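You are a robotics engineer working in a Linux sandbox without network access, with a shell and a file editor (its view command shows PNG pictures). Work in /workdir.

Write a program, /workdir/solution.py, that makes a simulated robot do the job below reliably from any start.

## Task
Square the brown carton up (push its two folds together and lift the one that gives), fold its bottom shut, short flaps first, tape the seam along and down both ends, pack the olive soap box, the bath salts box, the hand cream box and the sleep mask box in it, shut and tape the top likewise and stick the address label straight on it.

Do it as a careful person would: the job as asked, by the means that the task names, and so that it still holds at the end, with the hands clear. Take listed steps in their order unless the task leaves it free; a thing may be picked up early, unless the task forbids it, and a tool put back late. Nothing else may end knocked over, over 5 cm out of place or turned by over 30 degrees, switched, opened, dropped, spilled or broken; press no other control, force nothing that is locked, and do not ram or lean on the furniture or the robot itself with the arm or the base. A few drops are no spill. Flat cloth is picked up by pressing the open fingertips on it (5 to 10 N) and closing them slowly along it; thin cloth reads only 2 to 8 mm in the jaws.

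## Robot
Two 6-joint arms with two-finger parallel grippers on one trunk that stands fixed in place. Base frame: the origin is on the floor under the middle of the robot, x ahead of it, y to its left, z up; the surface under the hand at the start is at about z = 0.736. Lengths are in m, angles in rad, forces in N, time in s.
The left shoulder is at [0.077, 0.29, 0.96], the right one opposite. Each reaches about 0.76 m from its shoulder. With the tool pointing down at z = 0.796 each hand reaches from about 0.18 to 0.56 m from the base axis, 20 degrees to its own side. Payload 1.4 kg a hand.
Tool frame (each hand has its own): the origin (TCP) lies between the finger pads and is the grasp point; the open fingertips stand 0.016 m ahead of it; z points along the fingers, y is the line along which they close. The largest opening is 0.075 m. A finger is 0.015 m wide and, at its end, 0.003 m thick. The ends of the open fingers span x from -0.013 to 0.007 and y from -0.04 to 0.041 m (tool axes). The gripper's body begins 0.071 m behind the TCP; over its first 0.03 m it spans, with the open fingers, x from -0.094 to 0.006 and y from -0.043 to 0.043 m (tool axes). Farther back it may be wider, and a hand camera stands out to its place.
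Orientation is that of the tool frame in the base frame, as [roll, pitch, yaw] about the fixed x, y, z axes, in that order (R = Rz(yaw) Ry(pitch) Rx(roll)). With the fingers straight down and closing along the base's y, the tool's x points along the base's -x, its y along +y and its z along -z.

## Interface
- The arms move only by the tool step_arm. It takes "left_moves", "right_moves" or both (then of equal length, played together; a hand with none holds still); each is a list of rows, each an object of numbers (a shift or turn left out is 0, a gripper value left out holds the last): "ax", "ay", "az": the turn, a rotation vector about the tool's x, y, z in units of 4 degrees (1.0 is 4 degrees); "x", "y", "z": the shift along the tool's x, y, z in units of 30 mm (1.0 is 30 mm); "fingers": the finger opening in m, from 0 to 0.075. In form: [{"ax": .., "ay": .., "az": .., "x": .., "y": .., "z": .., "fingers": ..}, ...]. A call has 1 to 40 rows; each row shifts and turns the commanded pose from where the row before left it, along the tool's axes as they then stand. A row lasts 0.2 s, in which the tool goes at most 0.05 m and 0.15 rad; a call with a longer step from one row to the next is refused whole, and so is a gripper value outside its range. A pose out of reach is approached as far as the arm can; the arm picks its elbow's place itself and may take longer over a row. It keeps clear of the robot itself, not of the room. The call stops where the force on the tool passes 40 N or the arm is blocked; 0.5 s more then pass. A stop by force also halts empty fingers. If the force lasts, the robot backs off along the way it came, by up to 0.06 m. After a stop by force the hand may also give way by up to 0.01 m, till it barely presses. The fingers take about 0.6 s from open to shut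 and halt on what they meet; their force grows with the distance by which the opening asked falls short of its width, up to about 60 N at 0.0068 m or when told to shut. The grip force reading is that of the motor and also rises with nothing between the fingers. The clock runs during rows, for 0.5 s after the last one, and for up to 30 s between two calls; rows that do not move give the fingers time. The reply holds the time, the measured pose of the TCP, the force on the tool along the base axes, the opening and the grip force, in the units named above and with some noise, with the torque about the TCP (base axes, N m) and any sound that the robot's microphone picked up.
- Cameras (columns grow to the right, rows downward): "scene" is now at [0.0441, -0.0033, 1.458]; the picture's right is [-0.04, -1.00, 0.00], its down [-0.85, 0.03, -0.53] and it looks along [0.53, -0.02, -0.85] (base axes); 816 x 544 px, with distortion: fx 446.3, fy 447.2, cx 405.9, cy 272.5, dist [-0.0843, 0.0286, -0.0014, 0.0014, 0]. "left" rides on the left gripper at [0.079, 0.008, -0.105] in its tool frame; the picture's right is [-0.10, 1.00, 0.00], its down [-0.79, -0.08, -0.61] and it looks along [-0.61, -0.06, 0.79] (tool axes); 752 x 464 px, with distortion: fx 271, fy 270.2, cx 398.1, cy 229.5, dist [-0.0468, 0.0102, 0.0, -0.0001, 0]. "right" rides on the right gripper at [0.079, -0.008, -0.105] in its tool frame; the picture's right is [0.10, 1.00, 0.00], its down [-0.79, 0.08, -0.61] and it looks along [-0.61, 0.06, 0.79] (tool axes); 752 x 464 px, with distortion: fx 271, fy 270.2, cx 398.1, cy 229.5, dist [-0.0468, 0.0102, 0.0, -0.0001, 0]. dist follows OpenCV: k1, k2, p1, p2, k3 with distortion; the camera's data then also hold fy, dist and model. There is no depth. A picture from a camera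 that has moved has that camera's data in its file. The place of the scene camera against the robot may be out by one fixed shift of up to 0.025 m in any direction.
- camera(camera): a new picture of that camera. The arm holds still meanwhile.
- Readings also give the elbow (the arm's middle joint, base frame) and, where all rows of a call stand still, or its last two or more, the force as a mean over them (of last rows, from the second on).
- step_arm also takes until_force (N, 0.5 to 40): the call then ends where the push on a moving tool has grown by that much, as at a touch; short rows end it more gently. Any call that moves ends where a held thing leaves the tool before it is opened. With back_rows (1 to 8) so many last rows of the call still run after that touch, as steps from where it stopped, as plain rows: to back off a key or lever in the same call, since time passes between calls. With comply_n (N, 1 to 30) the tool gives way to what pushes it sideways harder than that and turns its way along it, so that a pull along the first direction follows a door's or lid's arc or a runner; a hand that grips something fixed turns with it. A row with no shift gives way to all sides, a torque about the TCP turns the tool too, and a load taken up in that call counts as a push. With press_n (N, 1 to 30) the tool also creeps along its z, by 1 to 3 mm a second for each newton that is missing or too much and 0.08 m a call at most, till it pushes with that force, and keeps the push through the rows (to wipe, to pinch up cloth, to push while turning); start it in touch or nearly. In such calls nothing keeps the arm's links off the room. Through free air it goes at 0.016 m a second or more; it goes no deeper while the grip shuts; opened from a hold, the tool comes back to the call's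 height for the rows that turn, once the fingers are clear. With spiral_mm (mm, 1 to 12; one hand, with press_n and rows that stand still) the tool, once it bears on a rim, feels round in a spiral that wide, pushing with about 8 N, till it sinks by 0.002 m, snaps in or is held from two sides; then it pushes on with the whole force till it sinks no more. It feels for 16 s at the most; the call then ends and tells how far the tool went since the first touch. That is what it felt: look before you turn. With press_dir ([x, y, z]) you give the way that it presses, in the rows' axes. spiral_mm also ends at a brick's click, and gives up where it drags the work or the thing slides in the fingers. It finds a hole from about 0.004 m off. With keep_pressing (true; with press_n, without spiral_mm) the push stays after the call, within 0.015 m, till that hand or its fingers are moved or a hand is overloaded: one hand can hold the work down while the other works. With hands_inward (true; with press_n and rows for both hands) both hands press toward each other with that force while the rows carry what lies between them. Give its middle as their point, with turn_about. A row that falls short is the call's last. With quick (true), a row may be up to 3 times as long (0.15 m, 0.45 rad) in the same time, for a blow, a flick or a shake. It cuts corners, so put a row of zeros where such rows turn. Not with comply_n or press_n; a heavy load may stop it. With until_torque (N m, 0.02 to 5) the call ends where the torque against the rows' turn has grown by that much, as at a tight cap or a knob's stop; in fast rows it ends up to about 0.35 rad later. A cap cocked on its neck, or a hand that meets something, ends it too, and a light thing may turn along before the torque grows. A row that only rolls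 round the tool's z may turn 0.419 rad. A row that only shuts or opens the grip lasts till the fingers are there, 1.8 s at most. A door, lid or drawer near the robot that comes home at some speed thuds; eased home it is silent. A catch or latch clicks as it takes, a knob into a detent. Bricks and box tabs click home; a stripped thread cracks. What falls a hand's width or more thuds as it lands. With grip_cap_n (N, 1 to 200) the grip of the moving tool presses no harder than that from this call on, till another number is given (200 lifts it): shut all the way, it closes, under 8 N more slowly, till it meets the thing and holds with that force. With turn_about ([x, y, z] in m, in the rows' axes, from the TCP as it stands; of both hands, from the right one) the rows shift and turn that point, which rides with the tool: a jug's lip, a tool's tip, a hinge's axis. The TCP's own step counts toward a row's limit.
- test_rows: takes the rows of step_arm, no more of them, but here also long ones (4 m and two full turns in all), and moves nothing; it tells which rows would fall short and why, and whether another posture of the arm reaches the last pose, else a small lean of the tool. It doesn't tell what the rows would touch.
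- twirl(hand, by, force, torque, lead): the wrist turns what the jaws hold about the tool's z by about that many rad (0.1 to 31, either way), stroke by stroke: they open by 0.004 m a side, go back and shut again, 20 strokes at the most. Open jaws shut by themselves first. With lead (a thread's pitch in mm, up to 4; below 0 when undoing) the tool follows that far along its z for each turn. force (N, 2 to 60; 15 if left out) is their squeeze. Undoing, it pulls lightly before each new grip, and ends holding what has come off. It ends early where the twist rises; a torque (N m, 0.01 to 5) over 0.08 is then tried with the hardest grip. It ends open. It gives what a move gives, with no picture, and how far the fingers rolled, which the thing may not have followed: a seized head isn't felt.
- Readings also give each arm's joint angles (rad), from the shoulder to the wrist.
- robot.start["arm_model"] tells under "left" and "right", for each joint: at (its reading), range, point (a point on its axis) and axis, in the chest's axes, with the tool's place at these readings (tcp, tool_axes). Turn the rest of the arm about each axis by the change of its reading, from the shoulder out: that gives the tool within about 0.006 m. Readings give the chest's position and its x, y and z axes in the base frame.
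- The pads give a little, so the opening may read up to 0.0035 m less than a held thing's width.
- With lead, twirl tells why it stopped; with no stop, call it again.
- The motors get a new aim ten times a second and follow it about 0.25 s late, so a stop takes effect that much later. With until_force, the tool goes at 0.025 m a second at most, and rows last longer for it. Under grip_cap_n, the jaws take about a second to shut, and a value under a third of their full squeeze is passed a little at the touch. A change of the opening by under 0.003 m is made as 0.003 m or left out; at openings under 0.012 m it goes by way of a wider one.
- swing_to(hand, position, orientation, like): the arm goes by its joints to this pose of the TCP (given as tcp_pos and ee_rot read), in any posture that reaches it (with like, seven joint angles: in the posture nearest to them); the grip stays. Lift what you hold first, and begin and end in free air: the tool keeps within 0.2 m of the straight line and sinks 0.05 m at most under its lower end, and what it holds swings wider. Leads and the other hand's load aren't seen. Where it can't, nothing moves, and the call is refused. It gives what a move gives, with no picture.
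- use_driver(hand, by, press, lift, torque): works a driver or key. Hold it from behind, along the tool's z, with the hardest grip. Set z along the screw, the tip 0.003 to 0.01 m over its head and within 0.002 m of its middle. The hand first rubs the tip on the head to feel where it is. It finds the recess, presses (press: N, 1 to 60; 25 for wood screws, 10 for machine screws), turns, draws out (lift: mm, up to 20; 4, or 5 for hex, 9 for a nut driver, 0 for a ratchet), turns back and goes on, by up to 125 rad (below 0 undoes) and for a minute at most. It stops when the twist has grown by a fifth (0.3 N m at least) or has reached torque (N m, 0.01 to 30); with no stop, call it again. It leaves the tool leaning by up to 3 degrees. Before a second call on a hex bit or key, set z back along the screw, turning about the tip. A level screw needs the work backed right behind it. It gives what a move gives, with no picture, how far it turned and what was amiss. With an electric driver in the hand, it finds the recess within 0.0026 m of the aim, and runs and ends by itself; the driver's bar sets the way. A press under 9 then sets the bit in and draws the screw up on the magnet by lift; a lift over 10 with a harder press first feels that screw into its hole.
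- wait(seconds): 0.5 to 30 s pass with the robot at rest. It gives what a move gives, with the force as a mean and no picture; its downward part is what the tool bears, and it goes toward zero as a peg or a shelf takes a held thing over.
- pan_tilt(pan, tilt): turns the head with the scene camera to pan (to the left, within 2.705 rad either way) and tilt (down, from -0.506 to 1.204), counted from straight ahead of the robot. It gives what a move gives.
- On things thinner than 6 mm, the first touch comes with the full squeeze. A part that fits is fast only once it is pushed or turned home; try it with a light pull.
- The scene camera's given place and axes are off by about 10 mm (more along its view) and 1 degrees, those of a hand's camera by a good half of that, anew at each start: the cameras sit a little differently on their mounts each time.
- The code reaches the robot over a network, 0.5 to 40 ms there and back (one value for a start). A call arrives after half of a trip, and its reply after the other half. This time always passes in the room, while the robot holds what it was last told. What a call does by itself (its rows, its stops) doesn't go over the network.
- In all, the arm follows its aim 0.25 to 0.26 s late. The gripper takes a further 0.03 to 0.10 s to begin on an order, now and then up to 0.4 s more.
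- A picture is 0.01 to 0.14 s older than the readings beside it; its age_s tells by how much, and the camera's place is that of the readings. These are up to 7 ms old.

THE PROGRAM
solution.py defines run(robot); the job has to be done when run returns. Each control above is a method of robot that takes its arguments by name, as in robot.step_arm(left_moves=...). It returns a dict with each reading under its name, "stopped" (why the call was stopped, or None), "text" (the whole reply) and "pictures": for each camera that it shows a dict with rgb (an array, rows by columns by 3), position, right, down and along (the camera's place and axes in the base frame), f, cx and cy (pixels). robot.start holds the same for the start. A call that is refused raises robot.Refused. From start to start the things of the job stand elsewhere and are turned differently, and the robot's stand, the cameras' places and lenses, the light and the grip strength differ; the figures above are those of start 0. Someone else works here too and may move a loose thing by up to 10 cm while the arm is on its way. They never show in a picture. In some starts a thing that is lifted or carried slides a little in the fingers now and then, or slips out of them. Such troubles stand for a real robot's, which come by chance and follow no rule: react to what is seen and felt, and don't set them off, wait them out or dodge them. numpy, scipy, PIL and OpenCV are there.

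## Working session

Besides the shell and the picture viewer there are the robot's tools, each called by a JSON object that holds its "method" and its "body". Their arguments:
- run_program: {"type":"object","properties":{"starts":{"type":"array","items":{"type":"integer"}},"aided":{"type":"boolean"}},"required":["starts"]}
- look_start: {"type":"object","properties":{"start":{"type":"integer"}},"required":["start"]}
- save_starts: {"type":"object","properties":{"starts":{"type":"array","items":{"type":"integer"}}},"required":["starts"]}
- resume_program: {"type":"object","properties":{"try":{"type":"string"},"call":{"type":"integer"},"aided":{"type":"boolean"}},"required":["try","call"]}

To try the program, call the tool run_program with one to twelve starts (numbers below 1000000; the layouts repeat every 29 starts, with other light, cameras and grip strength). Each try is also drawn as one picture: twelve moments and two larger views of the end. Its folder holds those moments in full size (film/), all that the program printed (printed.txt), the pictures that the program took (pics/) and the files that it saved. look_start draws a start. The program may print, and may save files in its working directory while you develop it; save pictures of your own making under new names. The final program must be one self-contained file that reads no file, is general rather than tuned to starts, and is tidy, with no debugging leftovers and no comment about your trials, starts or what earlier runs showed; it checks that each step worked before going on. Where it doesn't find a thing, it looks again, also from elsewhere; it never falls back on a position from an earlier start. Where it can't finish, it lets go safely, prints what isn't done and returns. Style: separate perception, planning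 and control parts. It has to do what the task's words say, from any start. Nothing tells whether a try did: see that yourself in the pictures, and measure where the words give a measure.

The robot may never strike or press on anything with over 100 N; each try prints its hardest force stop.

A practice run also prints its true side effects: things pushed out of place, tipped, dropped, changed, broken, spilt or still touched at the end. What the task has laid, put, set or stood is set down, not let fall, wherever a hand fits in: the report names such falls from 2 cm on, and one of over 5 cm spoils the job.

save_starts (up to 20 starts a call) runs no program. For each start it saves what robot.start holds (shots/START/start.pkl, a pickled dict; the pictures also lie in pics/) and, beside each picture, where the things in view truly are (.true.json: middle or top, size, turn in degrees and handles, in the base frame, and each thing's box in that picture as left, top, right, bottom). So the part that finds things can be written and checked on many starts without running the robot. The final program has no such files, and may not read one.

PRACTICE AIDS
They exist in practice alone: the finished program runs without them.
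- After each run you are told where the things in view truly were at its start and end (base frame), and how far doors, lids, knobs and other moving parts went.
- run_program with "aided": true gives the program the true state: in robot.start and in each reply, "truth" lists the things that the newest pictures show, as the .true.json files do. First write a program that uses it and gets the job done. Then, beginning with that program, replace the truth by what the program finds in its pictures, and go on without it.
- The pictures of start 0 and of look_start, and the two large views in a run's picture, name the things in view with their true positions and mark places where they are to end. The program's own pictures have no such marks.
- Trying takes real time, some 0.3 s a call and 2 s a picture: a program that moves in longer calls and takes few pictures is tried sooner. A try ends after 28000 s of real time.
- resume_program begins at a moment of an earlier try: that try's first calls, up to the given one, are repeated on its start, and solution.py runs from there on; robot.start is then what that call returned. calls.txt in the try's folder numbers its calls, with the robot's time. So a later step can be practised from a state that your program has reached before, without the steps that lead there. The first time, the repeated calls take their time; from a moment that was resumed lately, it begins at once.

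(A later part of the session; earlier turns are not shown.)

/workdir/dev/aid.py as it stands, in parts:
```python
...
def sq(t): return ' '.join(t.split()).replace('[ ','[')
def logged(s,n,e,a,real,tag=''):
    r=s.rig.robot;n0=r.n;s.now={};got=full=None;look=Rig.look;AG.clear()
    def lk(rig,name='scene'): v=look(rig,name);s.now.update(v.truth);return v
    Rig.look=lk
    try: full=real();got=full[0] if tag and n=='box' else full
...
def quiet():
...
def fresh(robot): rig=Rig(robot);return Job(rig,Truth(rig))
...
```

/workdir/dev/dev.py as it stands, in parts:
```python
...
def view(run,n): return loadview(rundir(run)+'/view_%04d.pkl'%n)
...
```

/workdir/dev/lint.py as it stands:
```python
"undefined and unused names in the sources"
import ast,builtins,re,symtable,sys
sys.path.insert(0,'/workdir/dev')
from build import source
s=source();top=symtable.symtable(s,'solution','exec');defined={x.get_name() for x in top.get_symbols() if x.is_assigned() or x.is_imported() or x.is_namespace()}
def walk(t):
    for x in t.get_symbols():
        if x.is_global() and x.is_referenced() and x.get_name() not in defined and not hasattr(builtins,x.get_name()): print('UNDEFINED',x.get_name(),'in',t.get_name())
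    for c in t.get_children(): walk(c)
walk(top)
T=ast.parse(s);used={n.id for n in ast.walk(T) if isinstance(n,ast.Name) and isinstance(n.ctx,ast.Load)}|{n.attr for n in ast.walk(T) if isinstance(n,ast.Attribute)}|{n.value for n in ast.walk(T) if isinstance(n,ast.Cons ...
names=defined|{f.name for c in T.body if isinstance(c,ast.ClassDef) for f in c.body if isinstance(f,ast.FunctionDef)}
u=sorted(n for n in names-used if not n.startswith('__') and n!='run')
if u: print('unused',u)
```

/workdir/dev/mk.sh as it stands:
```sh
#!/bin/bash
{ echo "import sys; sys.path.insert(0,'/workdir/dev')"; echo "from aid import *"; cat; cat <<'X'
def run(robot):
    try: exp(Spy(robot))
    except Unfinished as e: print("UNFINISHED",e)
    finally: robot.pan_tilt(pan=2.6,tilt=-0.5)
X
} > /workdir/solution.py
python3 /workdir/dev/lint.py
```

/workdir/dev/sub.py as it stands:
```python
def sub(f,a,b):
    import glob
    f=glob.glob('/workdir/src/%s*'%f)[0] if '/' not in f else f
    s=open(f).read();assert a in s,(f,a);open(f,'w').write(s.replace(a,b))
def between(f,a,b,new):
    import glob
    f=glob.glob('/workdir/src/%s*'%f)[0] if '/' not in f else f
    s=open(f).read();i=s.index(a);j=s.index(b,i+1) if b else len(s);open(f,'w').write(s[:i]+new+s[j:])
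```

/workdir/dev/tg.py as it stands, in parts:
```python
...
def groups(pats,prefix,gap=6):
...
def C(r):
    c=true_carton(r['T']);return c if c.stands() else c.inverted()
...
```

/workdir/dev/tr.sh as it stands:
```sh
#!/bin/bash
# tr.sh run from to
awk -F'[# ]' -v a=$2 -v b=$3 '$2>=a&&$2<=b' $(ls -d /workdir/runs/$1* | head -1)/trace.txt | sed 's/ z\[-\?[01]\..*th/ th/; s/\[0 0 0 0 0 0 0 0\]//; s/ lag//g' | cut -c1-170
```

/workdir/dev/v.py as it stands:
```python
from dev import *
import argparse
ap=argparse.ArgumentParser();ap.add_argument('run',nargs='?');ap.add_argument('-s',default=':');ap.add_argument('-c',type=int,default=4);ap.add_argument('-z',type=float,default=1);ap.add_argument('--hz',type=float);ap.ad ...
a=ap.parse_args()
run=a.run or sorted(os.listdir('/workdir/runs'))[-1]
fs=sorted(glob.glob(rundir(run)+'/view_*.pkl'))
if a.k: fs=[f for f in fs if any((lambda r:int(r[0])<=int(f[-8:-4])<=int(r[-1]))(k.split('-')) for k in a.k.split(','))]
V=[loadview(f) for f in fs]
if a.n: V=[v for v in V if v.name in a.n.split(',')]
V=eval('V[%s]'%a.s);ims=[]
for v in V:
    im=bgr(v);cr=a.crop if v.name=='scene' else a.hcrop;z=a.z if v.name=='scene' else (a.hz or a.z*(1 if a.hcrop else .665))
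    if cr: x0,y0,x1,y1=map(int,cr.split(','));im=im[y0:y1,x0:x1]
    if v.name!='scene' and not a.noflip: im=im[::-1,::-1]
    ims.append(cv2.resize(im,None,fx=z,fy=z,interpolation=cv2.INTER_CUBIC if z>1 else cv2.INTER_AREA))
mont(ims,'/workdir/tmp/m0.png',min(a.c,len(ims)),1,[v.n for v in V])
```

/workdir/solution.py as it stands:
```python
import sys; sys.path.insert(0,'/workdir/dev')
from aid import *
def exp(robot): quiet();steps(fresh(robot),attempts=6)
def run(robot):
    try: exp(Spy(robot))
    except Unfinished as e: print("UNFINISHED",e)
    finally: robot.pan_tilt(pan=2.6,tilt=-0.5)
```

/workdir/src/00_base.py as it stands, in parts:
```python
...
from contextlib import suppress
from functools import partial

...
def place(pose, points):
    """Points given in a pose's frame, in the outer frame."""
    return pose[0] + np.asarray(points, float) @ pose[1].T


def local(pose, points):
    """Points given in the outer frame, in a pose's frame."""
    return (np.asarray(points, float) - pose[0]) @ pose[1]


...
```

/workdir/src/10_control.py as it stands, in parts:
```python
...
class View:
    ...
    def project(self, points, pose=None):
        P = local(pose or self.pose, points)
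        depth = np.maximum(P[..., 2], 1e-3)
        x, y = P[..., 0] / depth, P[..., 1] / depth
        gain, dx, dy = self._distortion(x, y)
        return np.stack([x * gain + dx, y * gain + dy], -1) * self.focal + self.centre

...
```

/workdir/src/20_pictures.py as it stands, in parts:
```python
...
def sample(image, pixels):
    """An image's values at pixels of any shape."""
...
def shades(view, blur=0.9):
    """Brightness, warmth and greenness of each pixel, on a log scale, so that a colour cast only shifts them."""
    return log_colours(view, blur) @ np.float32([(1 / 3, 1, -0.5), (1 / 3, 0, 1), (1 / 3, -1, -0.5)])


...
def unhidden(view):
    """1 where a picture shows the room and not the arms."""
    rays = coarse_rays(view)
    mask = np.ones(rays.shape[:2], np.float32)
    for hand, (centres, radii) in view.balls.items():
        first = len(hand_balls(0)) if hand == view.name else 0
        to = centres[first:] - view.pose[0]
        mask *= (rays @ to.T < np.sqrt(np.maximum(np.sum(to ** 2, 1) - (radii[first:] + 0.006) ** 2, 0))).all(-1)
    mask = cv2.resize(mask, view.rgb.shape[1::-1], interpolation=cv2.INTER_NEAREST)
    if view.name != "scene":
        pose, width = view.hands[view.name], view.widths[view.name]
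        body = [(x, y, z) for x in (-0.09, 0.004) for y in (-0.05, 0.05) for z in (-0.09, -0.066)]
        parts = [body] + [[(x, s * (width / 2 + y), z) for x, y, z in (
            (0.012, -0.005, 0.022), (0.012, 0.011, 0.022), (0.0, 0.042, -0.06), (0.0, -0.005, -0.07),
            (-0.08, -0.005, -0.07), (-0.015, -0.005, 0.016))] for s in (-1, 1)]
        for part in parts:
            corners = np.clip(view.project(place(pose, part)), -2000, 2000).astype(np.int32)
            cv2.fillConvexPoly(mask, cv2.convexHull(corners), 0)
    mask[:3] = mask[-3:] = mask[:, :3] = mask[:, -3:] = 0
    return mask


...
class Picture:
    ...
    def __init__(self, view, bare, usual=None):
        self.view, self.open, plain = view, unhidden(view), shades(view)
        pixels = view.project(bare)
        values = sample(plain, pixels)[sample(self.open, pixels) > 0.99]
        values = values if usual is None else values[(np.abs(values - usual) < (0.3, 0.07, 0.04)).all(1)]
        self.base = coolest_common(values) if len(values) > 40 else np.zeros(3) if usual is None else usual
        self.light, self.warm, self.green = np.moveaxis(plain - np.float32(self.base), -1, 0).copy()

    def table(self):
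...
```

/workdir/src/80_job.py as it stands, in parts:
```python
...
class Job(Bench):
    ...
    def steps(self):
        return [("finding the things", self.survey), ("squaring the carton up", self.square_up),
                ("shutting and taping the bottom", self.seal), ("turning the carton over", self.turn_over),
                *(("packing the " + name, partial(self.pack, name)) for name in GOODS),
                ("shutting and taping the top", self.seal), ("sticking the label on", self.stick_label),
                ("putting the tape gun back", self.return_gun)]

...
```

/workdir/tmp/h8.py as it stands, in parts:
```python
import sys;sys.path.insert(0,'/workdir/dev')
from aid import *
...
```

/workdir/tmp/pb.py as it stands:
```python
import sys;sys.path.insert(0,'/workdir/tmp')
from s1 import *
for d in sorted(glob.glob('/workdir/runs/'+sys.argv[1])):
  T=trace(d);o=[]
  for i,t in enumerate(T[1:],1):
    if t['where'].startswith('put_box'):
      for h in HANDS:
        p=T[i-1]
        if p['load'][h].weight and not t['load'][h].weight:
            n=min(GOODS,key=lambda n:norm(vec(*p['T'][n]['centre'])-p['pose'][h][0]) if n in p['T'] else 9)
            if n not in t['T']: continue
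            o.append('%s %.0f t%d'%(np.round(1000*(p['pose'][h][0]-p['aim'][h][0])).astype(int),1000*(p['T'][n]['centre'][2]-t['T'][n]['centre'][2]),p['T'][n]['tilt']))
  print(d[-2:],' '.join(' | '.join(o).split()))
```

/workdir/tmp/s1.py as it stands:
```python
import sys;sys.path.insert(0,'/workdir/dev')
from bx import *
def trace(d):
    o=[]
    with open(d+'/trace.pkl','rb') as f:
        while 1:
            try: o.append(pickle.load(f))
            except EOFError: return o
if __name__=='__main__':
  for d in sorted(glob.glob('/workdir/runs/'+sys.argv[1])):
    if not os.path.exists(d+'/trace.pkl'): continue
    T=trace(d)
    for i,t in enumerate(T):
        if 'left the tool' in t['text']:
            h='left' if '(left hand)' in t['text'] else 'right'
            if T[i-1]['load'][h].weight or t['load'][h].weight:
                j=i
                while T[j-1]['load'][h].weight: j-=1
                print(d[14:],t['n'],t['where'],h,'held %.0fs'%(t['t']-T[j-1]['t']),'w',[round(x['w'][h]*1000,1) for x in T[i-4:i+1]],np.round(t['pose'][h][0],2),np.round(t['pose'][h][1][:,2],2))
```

```bash
cd /workdir; for d in runs/119_start*; do echo "$(basename $d) $(grep '== step 1 ' $d/log.txt | cut -d' ' -f9-) / $(grep '== step' $d/log.txt | tail -1)"; done; grep -v "heard: rip" runs/119_start1009/log.txt | cut -c1-200 | sed -n '/step 2/,/step 8/p'; python3 tmp/pb.py '119_*' | tail
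```

```text
119_start1005 cpu 23 MB 364 340 279 / == step 11 at call 671 t 1247 cpu 165 MB 364 350 288
119_start1008 cpu 23 MB 365 335 275 / == step 11 at call 716 t 1285 cpu 159 MB 365 344 282
119_start1009 cpu 24 MB 370 345 284 / == step 11 at call 871 t 1531 cpu 223 MB 370 353 292
119_start1011 cpu 23 MB 369 345 284 / == step 11 at call 692 t 1306 cpu 191 MB 369 354 292
119_start1012 cpu 23 MB 364 340 279 / == step 11 at call 696 t 1242 cpu 130 MB 364 348 286
119_start1017 cpu 23 MB 363 339 278 / == step 11 at call 829 t 1488 cpu 208 MB 363 348 286
119_start1034 cpu 22 MB 368 344 283 / == step 11 at call 691 t 1248 cpu 164 MB 368 354 292
119_start1089 cpu 25 MB 368 344 283 / == step 11 at call 773 t 1391 cpu 181 MB 368 353 291
== step 2 at call 141 t 288 cpu 58 MB 370 354 292
> #141 tuck (0.38 -0.13 -91) 
> #163 fold (0.42 -0.17 -55) 
#187 carton d[1 0 1] r[0 0 -1] th88 up[44 81 0 72] lo[0 0 0 0] ERR d[2 2 -1] r[0 0 0] th0 up[1 -3 1 -17] lo[-1 0 -1 0] ag0.82
#203 find carton d[-3 -6 -1] r[-1 0 -1] th89 up[43 87 44 77] lo[0 0 0 0] ERR d[1 -1 -3] r[-1 0 0] th0 up[1 -1 1 -11] lo[0 0 0 0] ag0.86
> #203 tape (0.41 -0.17 -56) 
  #253 heard: snap
tape shares [1.0, 1.0, 0.0]
Trouble with shutting and taping the bottom: the tape does not hold all the way.
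tape shares [1.0, 1.0, 0.0]
> #294 tape (0.41 -0.17 -56) 
  #340 heard: snap
tape shares [1.0, 1.0, 1.0]
== step 3 at call 357 t 601 cpu 80 MB 370 353 292
> #357 shift_shut (0.42 -0.14 -82) 
> #379 lay_down (0.40 -0.13 -97) 
> #399 set_upright (0.41 -0.17 -95) -0 put_box:677 r.work, 1 try_packing:704 fit
== step 4 at call 419 t 736 cpu 123 MB 370 353 292
> #419 move_box (0.37 0.01 -15) 
  #428 stopped in row 5 (left hand): the held thing left the tool; the commanded pose is now the measured one
Trouble with packing the olive soap box: an arm was stopped: stopped in row 5 (left hand): the held thing left the tool; the commanded pose is now the measured one.
#454 find box d[5 -28 23] r[0 0 -76] ERR d[0 2 -1] r[0 0 89]
> #466 move_box (0.37 0.01 -15) 
#469 box d[0 0 0] r[0 0 1] ERR d[0 -2 -1] r[0 0 -90]
#489 find box d[6 0 0] r[0 0 3] ERR d[3 -2 -1] r[0 0 -89]
> #489 pack (-0.03 0.06 0) 
#493 box d[4 1 0] r[0 0 -1] ERR d[-2 -2 -1] r[0 0 -89]
== step 5 at call 514 t 896 cpu 156 MB 370 353 292
> #514 move_box (0.37 0.01 -15) 
> #536 pack (0.04 0.05 180) 
== step 6 at call 564 t 990 cpu 168 MB 370 353 292
> #564 move_box (0.36 0.01 -9) 
  #575 stopped in row 3 (left hand): the held thing left the tool; the commanded pose is now the measured one
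Trouble with packing the hand cream box: an arm was stopped: stopped in row 3 (left hand): the held thing left the tool; the commanded pose is now the measured one.
> #596 move_box (0.37 0.01 -24) 
> #617 pack (-0.05 -0.02 0) 
== step 7 at call 642 t 1104 cpu 188 MB 370 353 292
> #642 move_box (0.36 0.01 -9) 
> #663 pack (0.05 -0.01 180) 
== step 8 at call 690 t 1200 cpu 202 MB 370 353 292
05 [-5 -1 -5] 9 t25 | [-1 2 -4] 0 t0 | [-4 0 -5] 7 t24 | [1 0 0] 1 t2 | [3 0 1] 1 t2 | [ 0 0 -2] 0 t1 | [ 0 0 -2] 4 t1
08 [-1 2 -5] 2 t2 | [11 1 9] 19 t32 | [-2 2 -8] 11 t22 | [-3 1 -5] 5 t23 | [-4 4 -3] 1 t3 | [-4 -2 -4] 0 t1 | [-3 0 -4] 0 t0 | [2 1 0] 6 t3
09 [ 1 -2 5] 0 t95 | [-3 -2 -5] 4 t115 | [-1 1 -4] 10 t25 | [ 8 -7 15] -1 t28 | [-2 2 -4] 4 t10 | [-2 -1 -3] 2 t3 | [ 1 -1 6] 4 t11 | [0 1 2] 3 t7
11 [-4 2 -7] 2 t3 | [-6 -1 -6] 9 t25 | [ 1 1 -3] 0 t0 | [-1 3 -3] 11 t22 | [-3 -1 -3] 1 t2 | [ 0 0 -3] 6 t17 | [-3 0 -4] 2 t4
12 [-5 -2 -4] 14 t28 | [ 2 -2 -2] 1 t2 | [-3 0 -4] 2 t24 | [-5 4 -5] 1 t1 | [-3 -2 -2] 2 t2 | [-2 2 -3] 1 t2 | [-1 0 -2] 2 t3
17 [-3 1 -6] 0 t0 | [-3 -1 -5] 9 t24 | [-1 1 -6] 8 t26 | [ 1 -2 1] 9 t26 | [-2 1 -5] 1 t2 | [-1 1 -3] 1 t2 | [0 0 3] 3 t9 | [ 0 -2 -1] 4 t6
34 [-3 -1 -6] 11 t25 | [-1 0 -2] 1 t3 | [-2 1 -4] 2 t24 | [-3 1 -4] 1 t2 | [ 2 -1 -1] 0 t2 | [-2 1 -3] 0 t2 | [-3 0 -4] 0 t0
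89 [0 0 4] 4 t11 | [-1 0 -2] 10 t25 | [-2 1 -5] 3 t6 | [-2 0 -3] 3 t24 | [ 2 -1 1] 2 t8 | [-3 -2 -2] 2 t3 | [-3 0 -4] 0 t1 | [ 0 1 -2] 2 t4
```

```bash
cd /workdir && cat > tmp/e.py <<'E'
import sys;sys.path.insert(0,'/workdir/dev')
from sub import *
sub('00','from functools import partial','from functools import lru_cache, partial')
sub('20','''        self.view, self.open, plain = view, unhidden(view), shades(view)
        pixels = view.project(bare)
        values = sample(plain, pixels)[sample(self.open, pixels) > 0.99]
''','''        self.view, self.open, pixels = view, unhidden(view), view.project(bare)
        values = sample(shades(view), pixels)[sample(self.open, pixels) > 0.99]
''')
sub('20','''        self.light, self.warm, self.green = np.moveaxis(plain - np.float32(self.base), -1, 0).copy()
''','''
    @lru_cache(3)
    def layers(self):
        """The three shades; they are kept for the last few pictures only, to save memory."""
        return np.moveaxis(shades(self.view) - np.float32(self.base), -1, 0).copy()

    light, warm, green = (property(lambda self, index=index: self.layers()[index]) for index in range(3))
''')
sub('20','mask *= (rays @ to.T < ','mask *= (np.float32(rays) @ np.float32(to.T) < ')
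E
python3 tmp/e.py; python3 tmp/h9.py 119_start1009; sed -n 475,545p src/60_moves.py; bash dev/tr.sh 119_start1009 236 270
```

```text
import cpu 0.5 96 47
views cpu 0.5 125 77
table cpu 0.9 199 122
flat cpu 1.2 199 122
cal cpu 8.5 236 137
pics cpu 8.8 236 140
goods cpu 16.5 236 175
gun cpu 17.5 236 173
label cpu 18.4 236 151
carve cpu 19.0 260 172
['d[0 0 0] r[ 0  0 -1]', 'd[-1  0  0] r[0 0 1]', 'd[0 0 0] r[0 0 0]', 'd[0 1 0] r[ 0  0 -1]'] d[1 0 0] r[ 0  0 -1] d[0 0 1] r[ 0  0 -1]
freed cpu 19.1 260 151
    gun, grip = lift_gun(do, gun, carton.panels())
    carton, grip = run_tape(do, carton, grip)
    do.bear("right", gun_load(grip))
    do.travel(right=above(compose(gun, grip), 0.05))
    lay_gun(do, gun, grip, carton.panels())
    return carton


def run_tape(do, carton, grip):
    """Press the long flaps shut and tape up the right end, along the seam and down the left end, where the blade cuts."""
    wall, top, felt = END + 0.0125, TOP + 0.0125, 0.0

    def roller(x, z, elevation, force=(0.0, 0.0, 0.0)):
        pose = holding((x + felt, 0.0, z), rot_y(rad(elevation)) @ rot_x(SQUARE), ROLLER)
        return pushing(compose(compose(carton.pose, pose), grip), carton.pose[1] @ force)

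    def roll(*where, **left):
        do.move(0.008, steer=["right"], right=roller(*where), **left)

    rising, falling = do.choose(100, 108, 114), do.choose(34, 40, 43)
    do.among(carton.panels())
    do.bear("right", gun_load(grip, ROLLER))
    do.travel(right=roller(wall + 0.035, 0.01, rising))
    grip = do.see("gun_grip", grip)
    do.bear("right", gun_load(grip, ROLLER))

    press = partial(touching, carton.pose, R=slanting(carton.pose, 44))
    do.travel(OPEN, left=press((-0.075, 0.0, TOP + 0.08)))
    between = FLAP * np.sin(do.see("carton", carton).flaps[UPPER, list(SIDES)]) @ (0.5, -0.5)
    do.among(carton.panels(but=ENDS + SIDES))
    do.move(0.012, left=press((-0.075, 0.0, TOP)) if carton.shut(UPPER) else
            [press((-0.075, between, TOP + 0.07)), press((-0.075, between, TOP + 0.04), force=(0, 0, -5))])
    do.move(0.012, {"left": 0.035}, within=0.02, left=press((-0.075, 0.0, TOP), force=(0, 0, -12)))
    carton = do.see("carton", carton.folded(ENDS + SIDES, 90))
    do.among(carton.panels())

    do.move(0.015, settle=["right"], right=roller(wall + 0.012, -0.003, rising))
    roll(wall, -0.003, rising, -5 * X, left=press((-0.075, 0.0, TOP), force=(3, 0, -12)))
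    roll(wall, 0.022, rising, -5 * X)
    felt = np.clip(do.see("lags", {"right": np.zeros(3)})["right"] @ carton.pose[1][:, 0] + 0.001, -0.015, 0.015)
    roll(wall, 0.042, rising, -4 * X)
    roll(wall, top + 0.004, 104, left=press((-0.075, 0.0, TOP), force=(0, 0, -12)))
    for x in (0.1, 0.097):
        roll(x, top + 0.004, 100)
    roll(0.097, top, 98, -7 * UP)
    roll(0.06, top, 90, -7 * UP)

    do.move(0.025, left=press((-0.115, 0.0, TOP + 0.05)))
    R = carton.pose[1] @ tool(do.choose(-90, -35, 20), do.choose(20, 50, 62), do.choose(-100, -25, 50))
    steady = partial(touching, carton.pose, (do.choose(-0.09, -0.06, 0.05), do.choose(0.05, 0.06, 0.066), TOP), R)
    do.travel(0.0, left=above(backed(steady(), 0.03), 0.01))
    for x in (0.02, -0.03, -0.07):
        roll(x, top, 80 + 200 * x, -7 * UP)
    do.move(0.012, left=[steady(), steady((0, 0, -12))])
    roll(-0.102, top, 62, -6 * UP)
    roll(-0.104, top + 0.002, 62)
    roll(-wall - 0.006, top + 0.002, 55)
    roll(-wall - 0.006, 0.04, falling)
    for z, elevation in ((0.04, falling), (0.018, falling), (-0.003, falling), (-0.003, 52), (-0.003, 58)):
        roll(-wall, z, elevation, 4.5 * X, left=steady((-3, 0, -12)))
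    roll(-wall - 0.03, -0.003, 56, left=steady((0, 0, -10)))
    do.move(0.02, left=[steady(), above(backed(steady(), 0.03), 0.01)])
    do.rest("left")
    return carton, grip


# ---- Turning the carton over, and moving it

LAYING = vec(0.0, -0.012, -0.012), (0.15, 0.165, 0.135, 0.096)       # where the carton is pinched, and how high that point goes
RIGHTING = vec(0.0, -0.007, -0.022), (0.117, 0.13, 0.102, 0.0745)

#236 run_tape:519 r[2 0 5] P[0 0 -8] w21.9 C[411 -164 876] y-56 th89 [90 90 90 90 0 0 0 0]
#237 run_tape:520 r[8 -10 4] P[0 1 -8] w21.9 C[411 -164 876] y-56 th89 [90 90 90 90 0 0 0 0]
#238 run_tape:522 l[-2 3 -1] P[0 0 0] w34.8 C[410 -161 876] y-56 th89 [90 90 90 90 0 0 0 0]
#239 run_tape:525 l[1 1 -3] P[0 0 0] w0.0 C[410 -161 876] y-56 th89 [90 90 90 90 0 0 0 0]
#240 run_tape:525 l[0 1 2] P[0 0 0] w0.0 C[410 -161 876] y-56 th89 [90 90 90 90 0 0 0 0]
#241 run_tape:525 l[-3 0 1] P[0 0 0] w0.0 C[410 -161 876] y-56 th89 [90 90 90 90 0 0 0 0]
#242 run_tape:527 r[-1 0 5] P[1 1 -9] w21.9 C[410 -161 876] y-56 th89 [90 90 90 90 0 0 0 0]
#243 run_tape:527 r[-1 0 5] P[1 1 -9] w21.9 C[410 -161 876] y-56 th89 [90 90 90 90 0 0 0 0]
#244 run_tape:527 r[4 -6 5] P[-1 1 -8] w21.9 C[410 -161 876] y-56 th89 [90 90 90 90 0 0 0 0]
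#245 run_tape:528 l[-1 -2 4] P[0 0 -12] w0.0 C[409 -161 876] y-56 th89 [90 90 90 90 0 0 0 0]
#246 run_tape:529 r[-1 0 5] P[0 1 -7] w21.9 C[409 -161 876] y-56 th89 [90 90 90 90 0 0 0 0]
#247 run_tape:530 r[-5 3 1] P[1 0 -1] w21.9 C[409 -161 876] y-56 th89 [90 90 90 90 0 0 0 0]
#248 run_tape:531 r[-4 3 -5] P[1 0 0] w21.9 C[409 -162 876] y-56 th89 [90 90 90 90 0 0 0 0]
#249 run_tape:532 r[-1 2 0] P[1 0 0] w21.9 C[409 -162 876] y-56 th89 [90 90 90 90 0 0 0 0]
#250 run_tape:534 l[-2 -2 3] P[-2 2 -12] w0.0 r[-1 0 4] P[5 -4 -2] w21.9 C[409 -162 876] y-56 th89 [90 90 90 90 1 0 0 0]
#251 run_tape:534 l[-2 -2 3] P[-2 2 -12] w0.0 r[1 2 2] P[5 -4 -2] w21.9 C[409 -162 876] y-56 th89 [90 90 90 90 1 0 0 0]
#252 run_tape:534 l[-2 -2 3] P[-2 2 -12] w0.0 r[0 1 1] P[5 -4 -2] w21.9 C[409 -162 876] y-56 th89 [90 90 90 90 1 0 0 0]
#253 run_tape:534 l[-2 -2 3] P[-2 2 -12] w0.0 r[-1 2 0] P[5 -3 -2] w21.9 C[409 -162 876] y-56 th89 [90 90 90 90 1 0 0 0]
#254 run_tape:534 l[-2 -2 3] P[-2 2 -12] w0.0 r[3 7 8] P[5 -3 -4] w21.9 C[409 -162 876] y-56 th89 [90 90 90 90 1 0 0 0]
#255 run_tape:535 l[-2 -3 4] P[0 1 -10] w0.0 r[-6 -2 -10] P[1 0 -1] w21.9 C[409 -162 876] y-56 th89 [90 90 90 90 1 0 0 0]
#256 run_tape:536 l[-2 -1 -5] P[0 0 1] w0.0 C[409 -162 876] y-56 th89 [90 90 90 90 1 0 0 0]
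#257 run_tape:537 l[-1 -1 1] P[0 0 0] w0.0 C[409 -162 876] y-56 th89 [90 90 90 90 1 0 0 0]
#258 tape:478 r[-3 0 -1] P[0 0 0] w21.9 C[408 -161 876] y-56 th90 [0 90 0 90 1 0 0 0]
#259 tape:478 r[-1 0 1] P[0 0 -1] w21.9 C[408 -162 876] y-57 th90 [0 0 0 90 1 0 0 0]
#260 tape:478 r[1 0 1] P[0 0 -1] w21.9 C[408 -162 876] y-57 th90 [0 0 0 90 1 0 0 0]
#261 lay_gun:390 r[7 -1 5] P[-1 0 -4] w21.9 C[408 -162 876] y-57 th90 [0 0 0 90 1 0 0 0]
#262 lay_gun:391 r[-4 1 -8] P[0 0 1] w56.7 C[408 -162 876] y-57 th90 [0 0 0 90 1 0 0 0]
#263 lay_gun:393 r[-1 -3 0] P[0 0 0] w56.7 C[408 -161 876] y-56 th90 [0 90 0 90 1 0 0 0]
#264 rest:37 r[0 -3 -2] P[0 1 1] w0.0 C[409 -162 876] y-56 th89 [90 90 90 90 1 0 0 0]
#267 find carton d[-3 -1 0] r[0 0 0] th89 up[89 90 89 90] lo[0 0 0 0] ERR d[1 -1 -1] r[0 0 0] th0 up[-1 0 -2 0] lo[-1 0 0 0] ag0.88
```

```bash
cd /workdir && rm -f tmp/m0.png; python3 dev/v.py 119_start1009 -k 268-270,355-357 -c 3 --crop 280,200,560,400 -z 1.6 --hcrop 60,60,420,320 --hz 1.25 --noflip
```

```text
(no output)
```

View /workdir/tmp/m0.png

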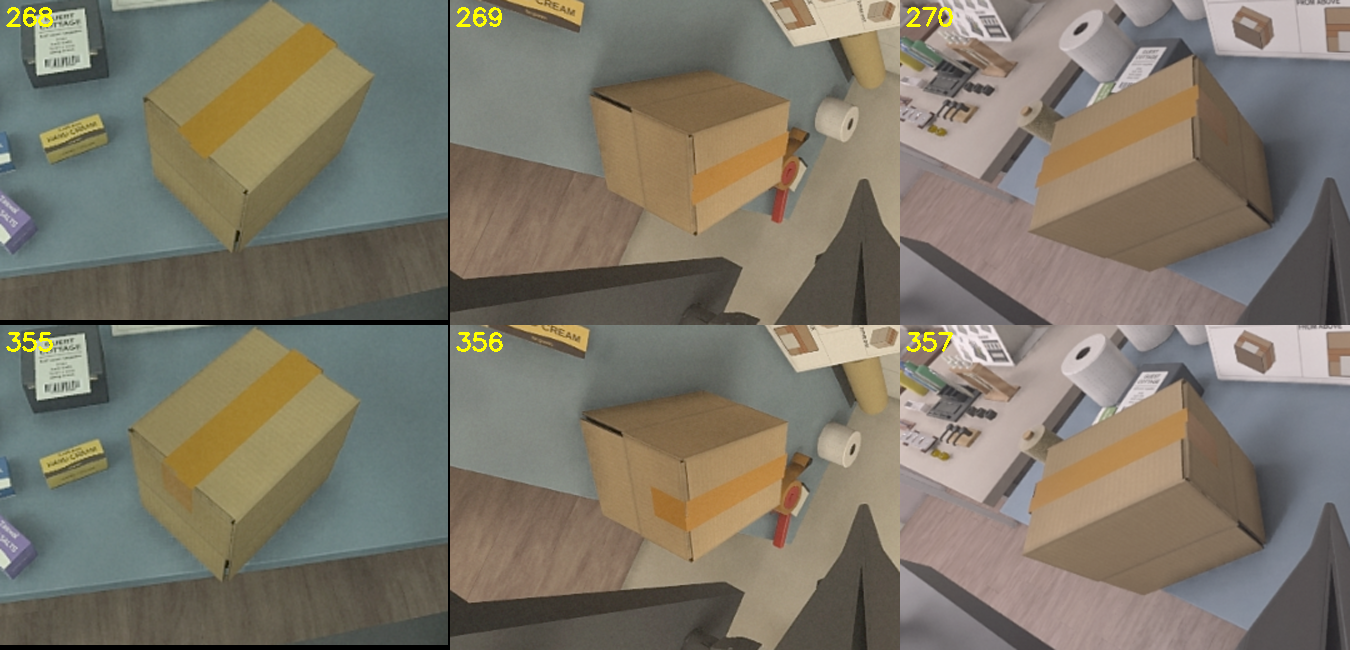

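```bash
cd /workdir && cat dev/tg.py; head -c 1200 tmp/tp4.py; grep "heard" runs/119_start1009/log.txt | head -32 | tr -s ' \n' ' '
```

```text
"groups of trace records"
from aid import *
import re
def groups(pats,prefix,gap=6):
    for d in sorted(sum((glob.glob('/workdir/runs/'+a) for a in pats),[])):
        if not os.path.exists(d+'/trace.pkl'): continue
        G=[]
        for r in trace(d.split('/')[-1]):
            if r['where'].startswith(prefix):
                if not G or r['n']-G[-1][-1]['n']>gap: G.append([])
                G[-1].append(r)
        for g in G: yield d.split('/')[-1].replace('_start','_'),g
def C(r):
    c=true_carton(r['T']);return c if c.stands() else c.inverted()
def lag(r,h): return (place(r['pose'][h],r['load'][h].point)-place(r['aim'][h],r['load'][h].point))*1000
import sys,re,glob
L=[]
for f in sorted(sum((glob.glob('/workdir/runs/%s/trace.txt'%p) for p in sys.argv[1:]),[])):
    T=open(f).read().split('\n')
    for i,l in enumerate(T):
        if ' carton d' in l and 'run_tape' in T[i-1] and re.search(r'w7\d',T[i-1]) and i+2<len(T):
            up=[int(x) for x in re.search(r'up\[(.*?)\]',l).group(1).split()]
            if up[0]>75: continue
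            m=re.search(r"l lag\[(.*?)\]",T[i+2]);z=int(m.group(1).split()[2]) if m else -1
            L.append(((up[0]+up[2])/2,'%d/%d%s'%(up[0],up[2],'' if 0<=z<16 else ' FAIL%d(%s)'%(z,f.split('/')[3].replace('_start','_')))))
L.sort();print(len(L),' '.join(l[1] for l in L))
 #231 heard: rip #232 heard: rip #236 heard: rip #237 heard: rip #242 heard: rip, rip #243 heard: rip, rip #244 heard: rip, rip #246 heard: rip #253 heard: snap #319 heard: rip #323 heard: rip #324 heard: rip #329 heard: rip, rip #330 heard: rip, rip #331 heard: rip #333 heard: rip #337 heard: rip #339 heard: rip #340 heard: snap #777 heard: rip #778 heard: snap, rip #779 heard: rip #783 heard: rip #784 heard: rip #789 heard: rip, rip #790 heard: rip, rip #791 heard: rip #793 heard: rip #797 heard: rip #799 heard: rip, snap, rip #800 heard: rip, snap 
```

```bash
cd /workdir; grep -n "ROLLER\|^HANDLE\|^GUN_\|^ROLL" src/05_things.py; cat > tmp/i1.py <<'E'
import sys;sys.path.insert(0,'/workdir/dev')
from tg import *
def roller(r,c):
    g=r['T'].get('red tape gun')
    if not g: return None
    a=local(c.pose,g['centre']);d=a-local(c.pose,g['handles'][0]);el=np.arctan2(-d[2],d[0])
    return a,d
for run,g in groups(sys.argv[1:2],'run_tape'):
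    if not int(sys.argv[2])<g[0]['n']<int(sys.argv[3]): continue
    for r in g[-14:-2]:
        try: c=C(r)
        except Exception: continue
        x=roller(r,c);p=place(r['pose']['right'],r['load']['right'].point)
        print(sq('%d %s %s model%s %s'%(r['n'],r['where'][-3:],x and 'gun%s dir %.0f'%(np.int32(x[0]*1000),deg(np.arctan2(-x[1][2],x[1][0]))),np.int32(local(c.pose,p)*1000),[l for l in r['text'].split('\n') if 'heard' in l])))
    print()
E
python3 tmp/i1.py 119_start1009 200 350
```

```text
134:GUN_HEIGHT, GUN_WEIGHT = 0.029, 4.3
135:ROLL, ROLLER, GUN_CENTRE = vec(0.04, 0.01, 0.0), vec(0.141, -0.05, 0.0), vec(0.026, 0.0, -0.01)
136:HANDLE = (vec(-0.09, -0.018, 0.0), np.eye(3)), vec(0.063, 0.011, 0.015)
137:GUN_BOXES = [HANDLE, ((ROLL, np.eye(3)), vec(0.048, 0.048, 0.029)), ((vec(0.115, -0.035, 0.0), rot_z(-0.5)), vec(0.042, 0.018, 0.029))]
138:GUN_ROOM = (vec(0.0, -0.02, 0.0), np.eye(3)), vec(0.16, 0.085, GUN_HEIGHT)
139:GUN_BALLS = np.array([(x, -0.018, 0.0, 0.018) for x in (-0.14, -0.115, -0.09, -0.04)]
142:GUN_FEET = drum(0.03, 0.0, 0.05, 0.0)[::4]
143:GUN_PARTS = {"handle": corners(HANDLE), "roll": drum(0.04, 0.01, 0.0527, -0.024, 0.024), "hub": drum(0.04, 0.01, 0.036, 0.024),
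244 527 gun[-75 7 214] dir 54 model[-56 -2 70] ['heard: rip, rip']
245 528 gun[-74 7 214] dir 55 model[-56 -1 70] []
246 529 gun[-121 8 213] dir 51 model[-96 -3 70] ['heard: rip']
247 530 gun[-126 8 213] dir 51 model[-103 -4 68] []
248 531 gun[-174 8 204] dir 45 model[-131 -2 63] []
249 532 gun[-206 8 166] dir 29 model[-129 -2 41] []
250 534 gun[-202 6 168] dir 29 model[-121 -2 44] []
251 534 gun[-201 8 144] dir 30 model[-121 0 20] []
252 534 gun[-202 7 121] dir 30 model[-122 -1 -1] []
253 534 gun[-175 7 133] dir 42 model[-122 -2 -2] ['heard: snap']
254 534 gun[-161 8 146] dir 49 model[-125 4 5] []
255 535 gun[-193 6 127] dir 45 model[-152 -8 -11] []

331 527 gun[-74 5 213] dir 55 model[-57 -1 71] ['heard: rip']
332 528 gun[-75 6 213] dir 55 model[-58 -1 71] []
333 529 gun[-117 4 212] dir 50 model[-91 -4 71] ['heard: rip']
334 530 gun[-120 5 212] dir 50 model[-94 -5 68] []
335 531 gun[-172 9 202] dir 45 model[-132 0 62] []
336 532 gun[-201 9 163] dir 29 model[-125 0 38] []
337 534 gun[-199 8 165] dir 30 model[-121 0 41] ['heard: rip']
338 534 gun[-200 8 142] dir 30 model[-122 0 19] []
339 534 gun[-201 9 120] dir 30 model[-122 0 -2] ['heard: rip']
340 534 gun[-175 8 131] dir 41 model[-122 0 -3] ['heard: snap']
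341 534 gun[-162 8 145] dir 47 model[-124 5 5] []
342 535 gun[-191 8 129] dir 44 model[-150 -3 -8] []
```

```bash
cd /workdir && cat > tmp/i2.py <<'E'
import sys;sys.path.insert(0,'/workdir/dev')
from tg import *
L=[]
for run,g in groups(sys.argv[1:],'run_tape'):
    # the last run of five equal lines is the left wall
    k=[i for i in range(len(g)-4) if len({r['where'] for r in g[i:i+5]})==1]
    if not k or k[-1]<15: continue
    k=k[-1];h=lambda r:''.join(w[0] for l in r['text'].split('\n') if 'heard' in l for w in l.replace(',','').split()[1:]) or '-'
    try:
        def P(r): c=C(r);return local(c.pose,r['T']['red tape gun']['centre'])*1000
        def M(r): c=C(r);return local(c.pose,place(r['pose']['right'],r['load']['right'].point))*1000
        x=[M(g[k+i])[0]-M(g[k+1])[0] for i in (-4,-3,-2,-1)];z=[M(g[k+i])[2]-M(g[k-4])[2] for i in (-3,-2,-1,0,2)]
    except Exception: continue
    s=[h(r) for r in g[k-4:k+5]];L.append((x[0],run,g[k]['n'],np.int32(x),np.int32(z),' '.join(s),'r' in ''.join(s[4:])))
L.sort(key=lambda l:l[0]);print(len(L),np.percentile([l[3] for l in L],[5,25,50,75,95],axis=0),np.percentile([l[4] for l in L],[5,25,50,75,95],axis=0))
for i,l in enumerate(L):
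    if not l[-1] or i<8: print(i,*l[1:])
print(Counter(l[5] for l in L).most_common(14))
E
python3 tmp/i2.py '096_*' '098_*' '101_*' '105_*' '108_*' '110_*' '119_*'
```

```text
144 [[ 21.    18.   -14.85 -10.  ]
 [ 23.    20.   -12.    -8.  ]
 [ 25.    23.   -10.    -7.  ]
 [ 28.    25.    -8.    -4.  ]
 [ 32.    27.    -5.15  -3.  ]] [[ -2.   -15.   -35.   -31.85 -74.  ]
 [  0.   -10.25 -31.   -28.   -72.  ]
 [  0.    -7.   -29.   -26.   -70.  ]
 [  0.    -4.   -28.   -25.   -69.  ]
 [  1.85  -0.15 -25.15 -22.   -67.  ]]
0 096_70 277 [ 18  20 -14  -9] [  0 -11 -33 -32 -73] r - - - r - - s - True
1 110_132 247 [ 18  18 -11  -9] [  0  -6 -31 -26 -69] r - - - r r - s - True
2 105_121 680 [ 19  18 -14 -10] [  0  -7 -29 -27 -69] r - - - r - rsr s - True
3 101_102 788 [ 19  17 -15 -11] [  1  -3 -27 -22 -66] r - - - r r rsr s - True
4 110_125 334 [ 20  15 -14 -11] [  0  -1 -24 -20 -67] r - - - r - r s - True
5 098_96 311 [ 20  17 -11  -9] [ -1  -1 -25 -21 -68] r - - - r - r s - True
6 096_86 308 [ 20  23 -11 -10] [  1  -3 -27 -24 -69] r - - - r - r s - True
7 096_69 249 [ 21  22 -12  -8] [  1  -7 -29 -25 -67] r - - - r - r s - True
69 119_1009 250 [25 18 -9 -7] [ -2  -7 -29 -25 -72] r - - - - - - s - False
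99 108_208 673 [27 24 -3 -3] [  2  -7 -30 -26 -71] - - - - - - - - - False
[('r - - - r - r s -', 43), ('r - - - r - rsr s -', 34), ('r - - - r r - s -', 16), ('r - - - r r sr s -', 12), ('r - - - r r r s -', 11), ('r - - - r - rsr rs -', 7), ('r - - - r r sr rs -', 5), ('r - - - r r rsr s -', 4), ('r - - - r - - s -', 2), ('r r - - r - rsr s -', 2), ('r - - - - - - s -', 1), ('r - - r r r sr s -', 1), ('- - - - - - - - -', 1), ('r - - - r r rsr rs -', 1)]
```

```bash
cd /workdir; bash dev/mk.sh <<'E'
def exp(robot): quiet();steps(fresh(robot),attempts=6)
E
```

```text
(no output)
```

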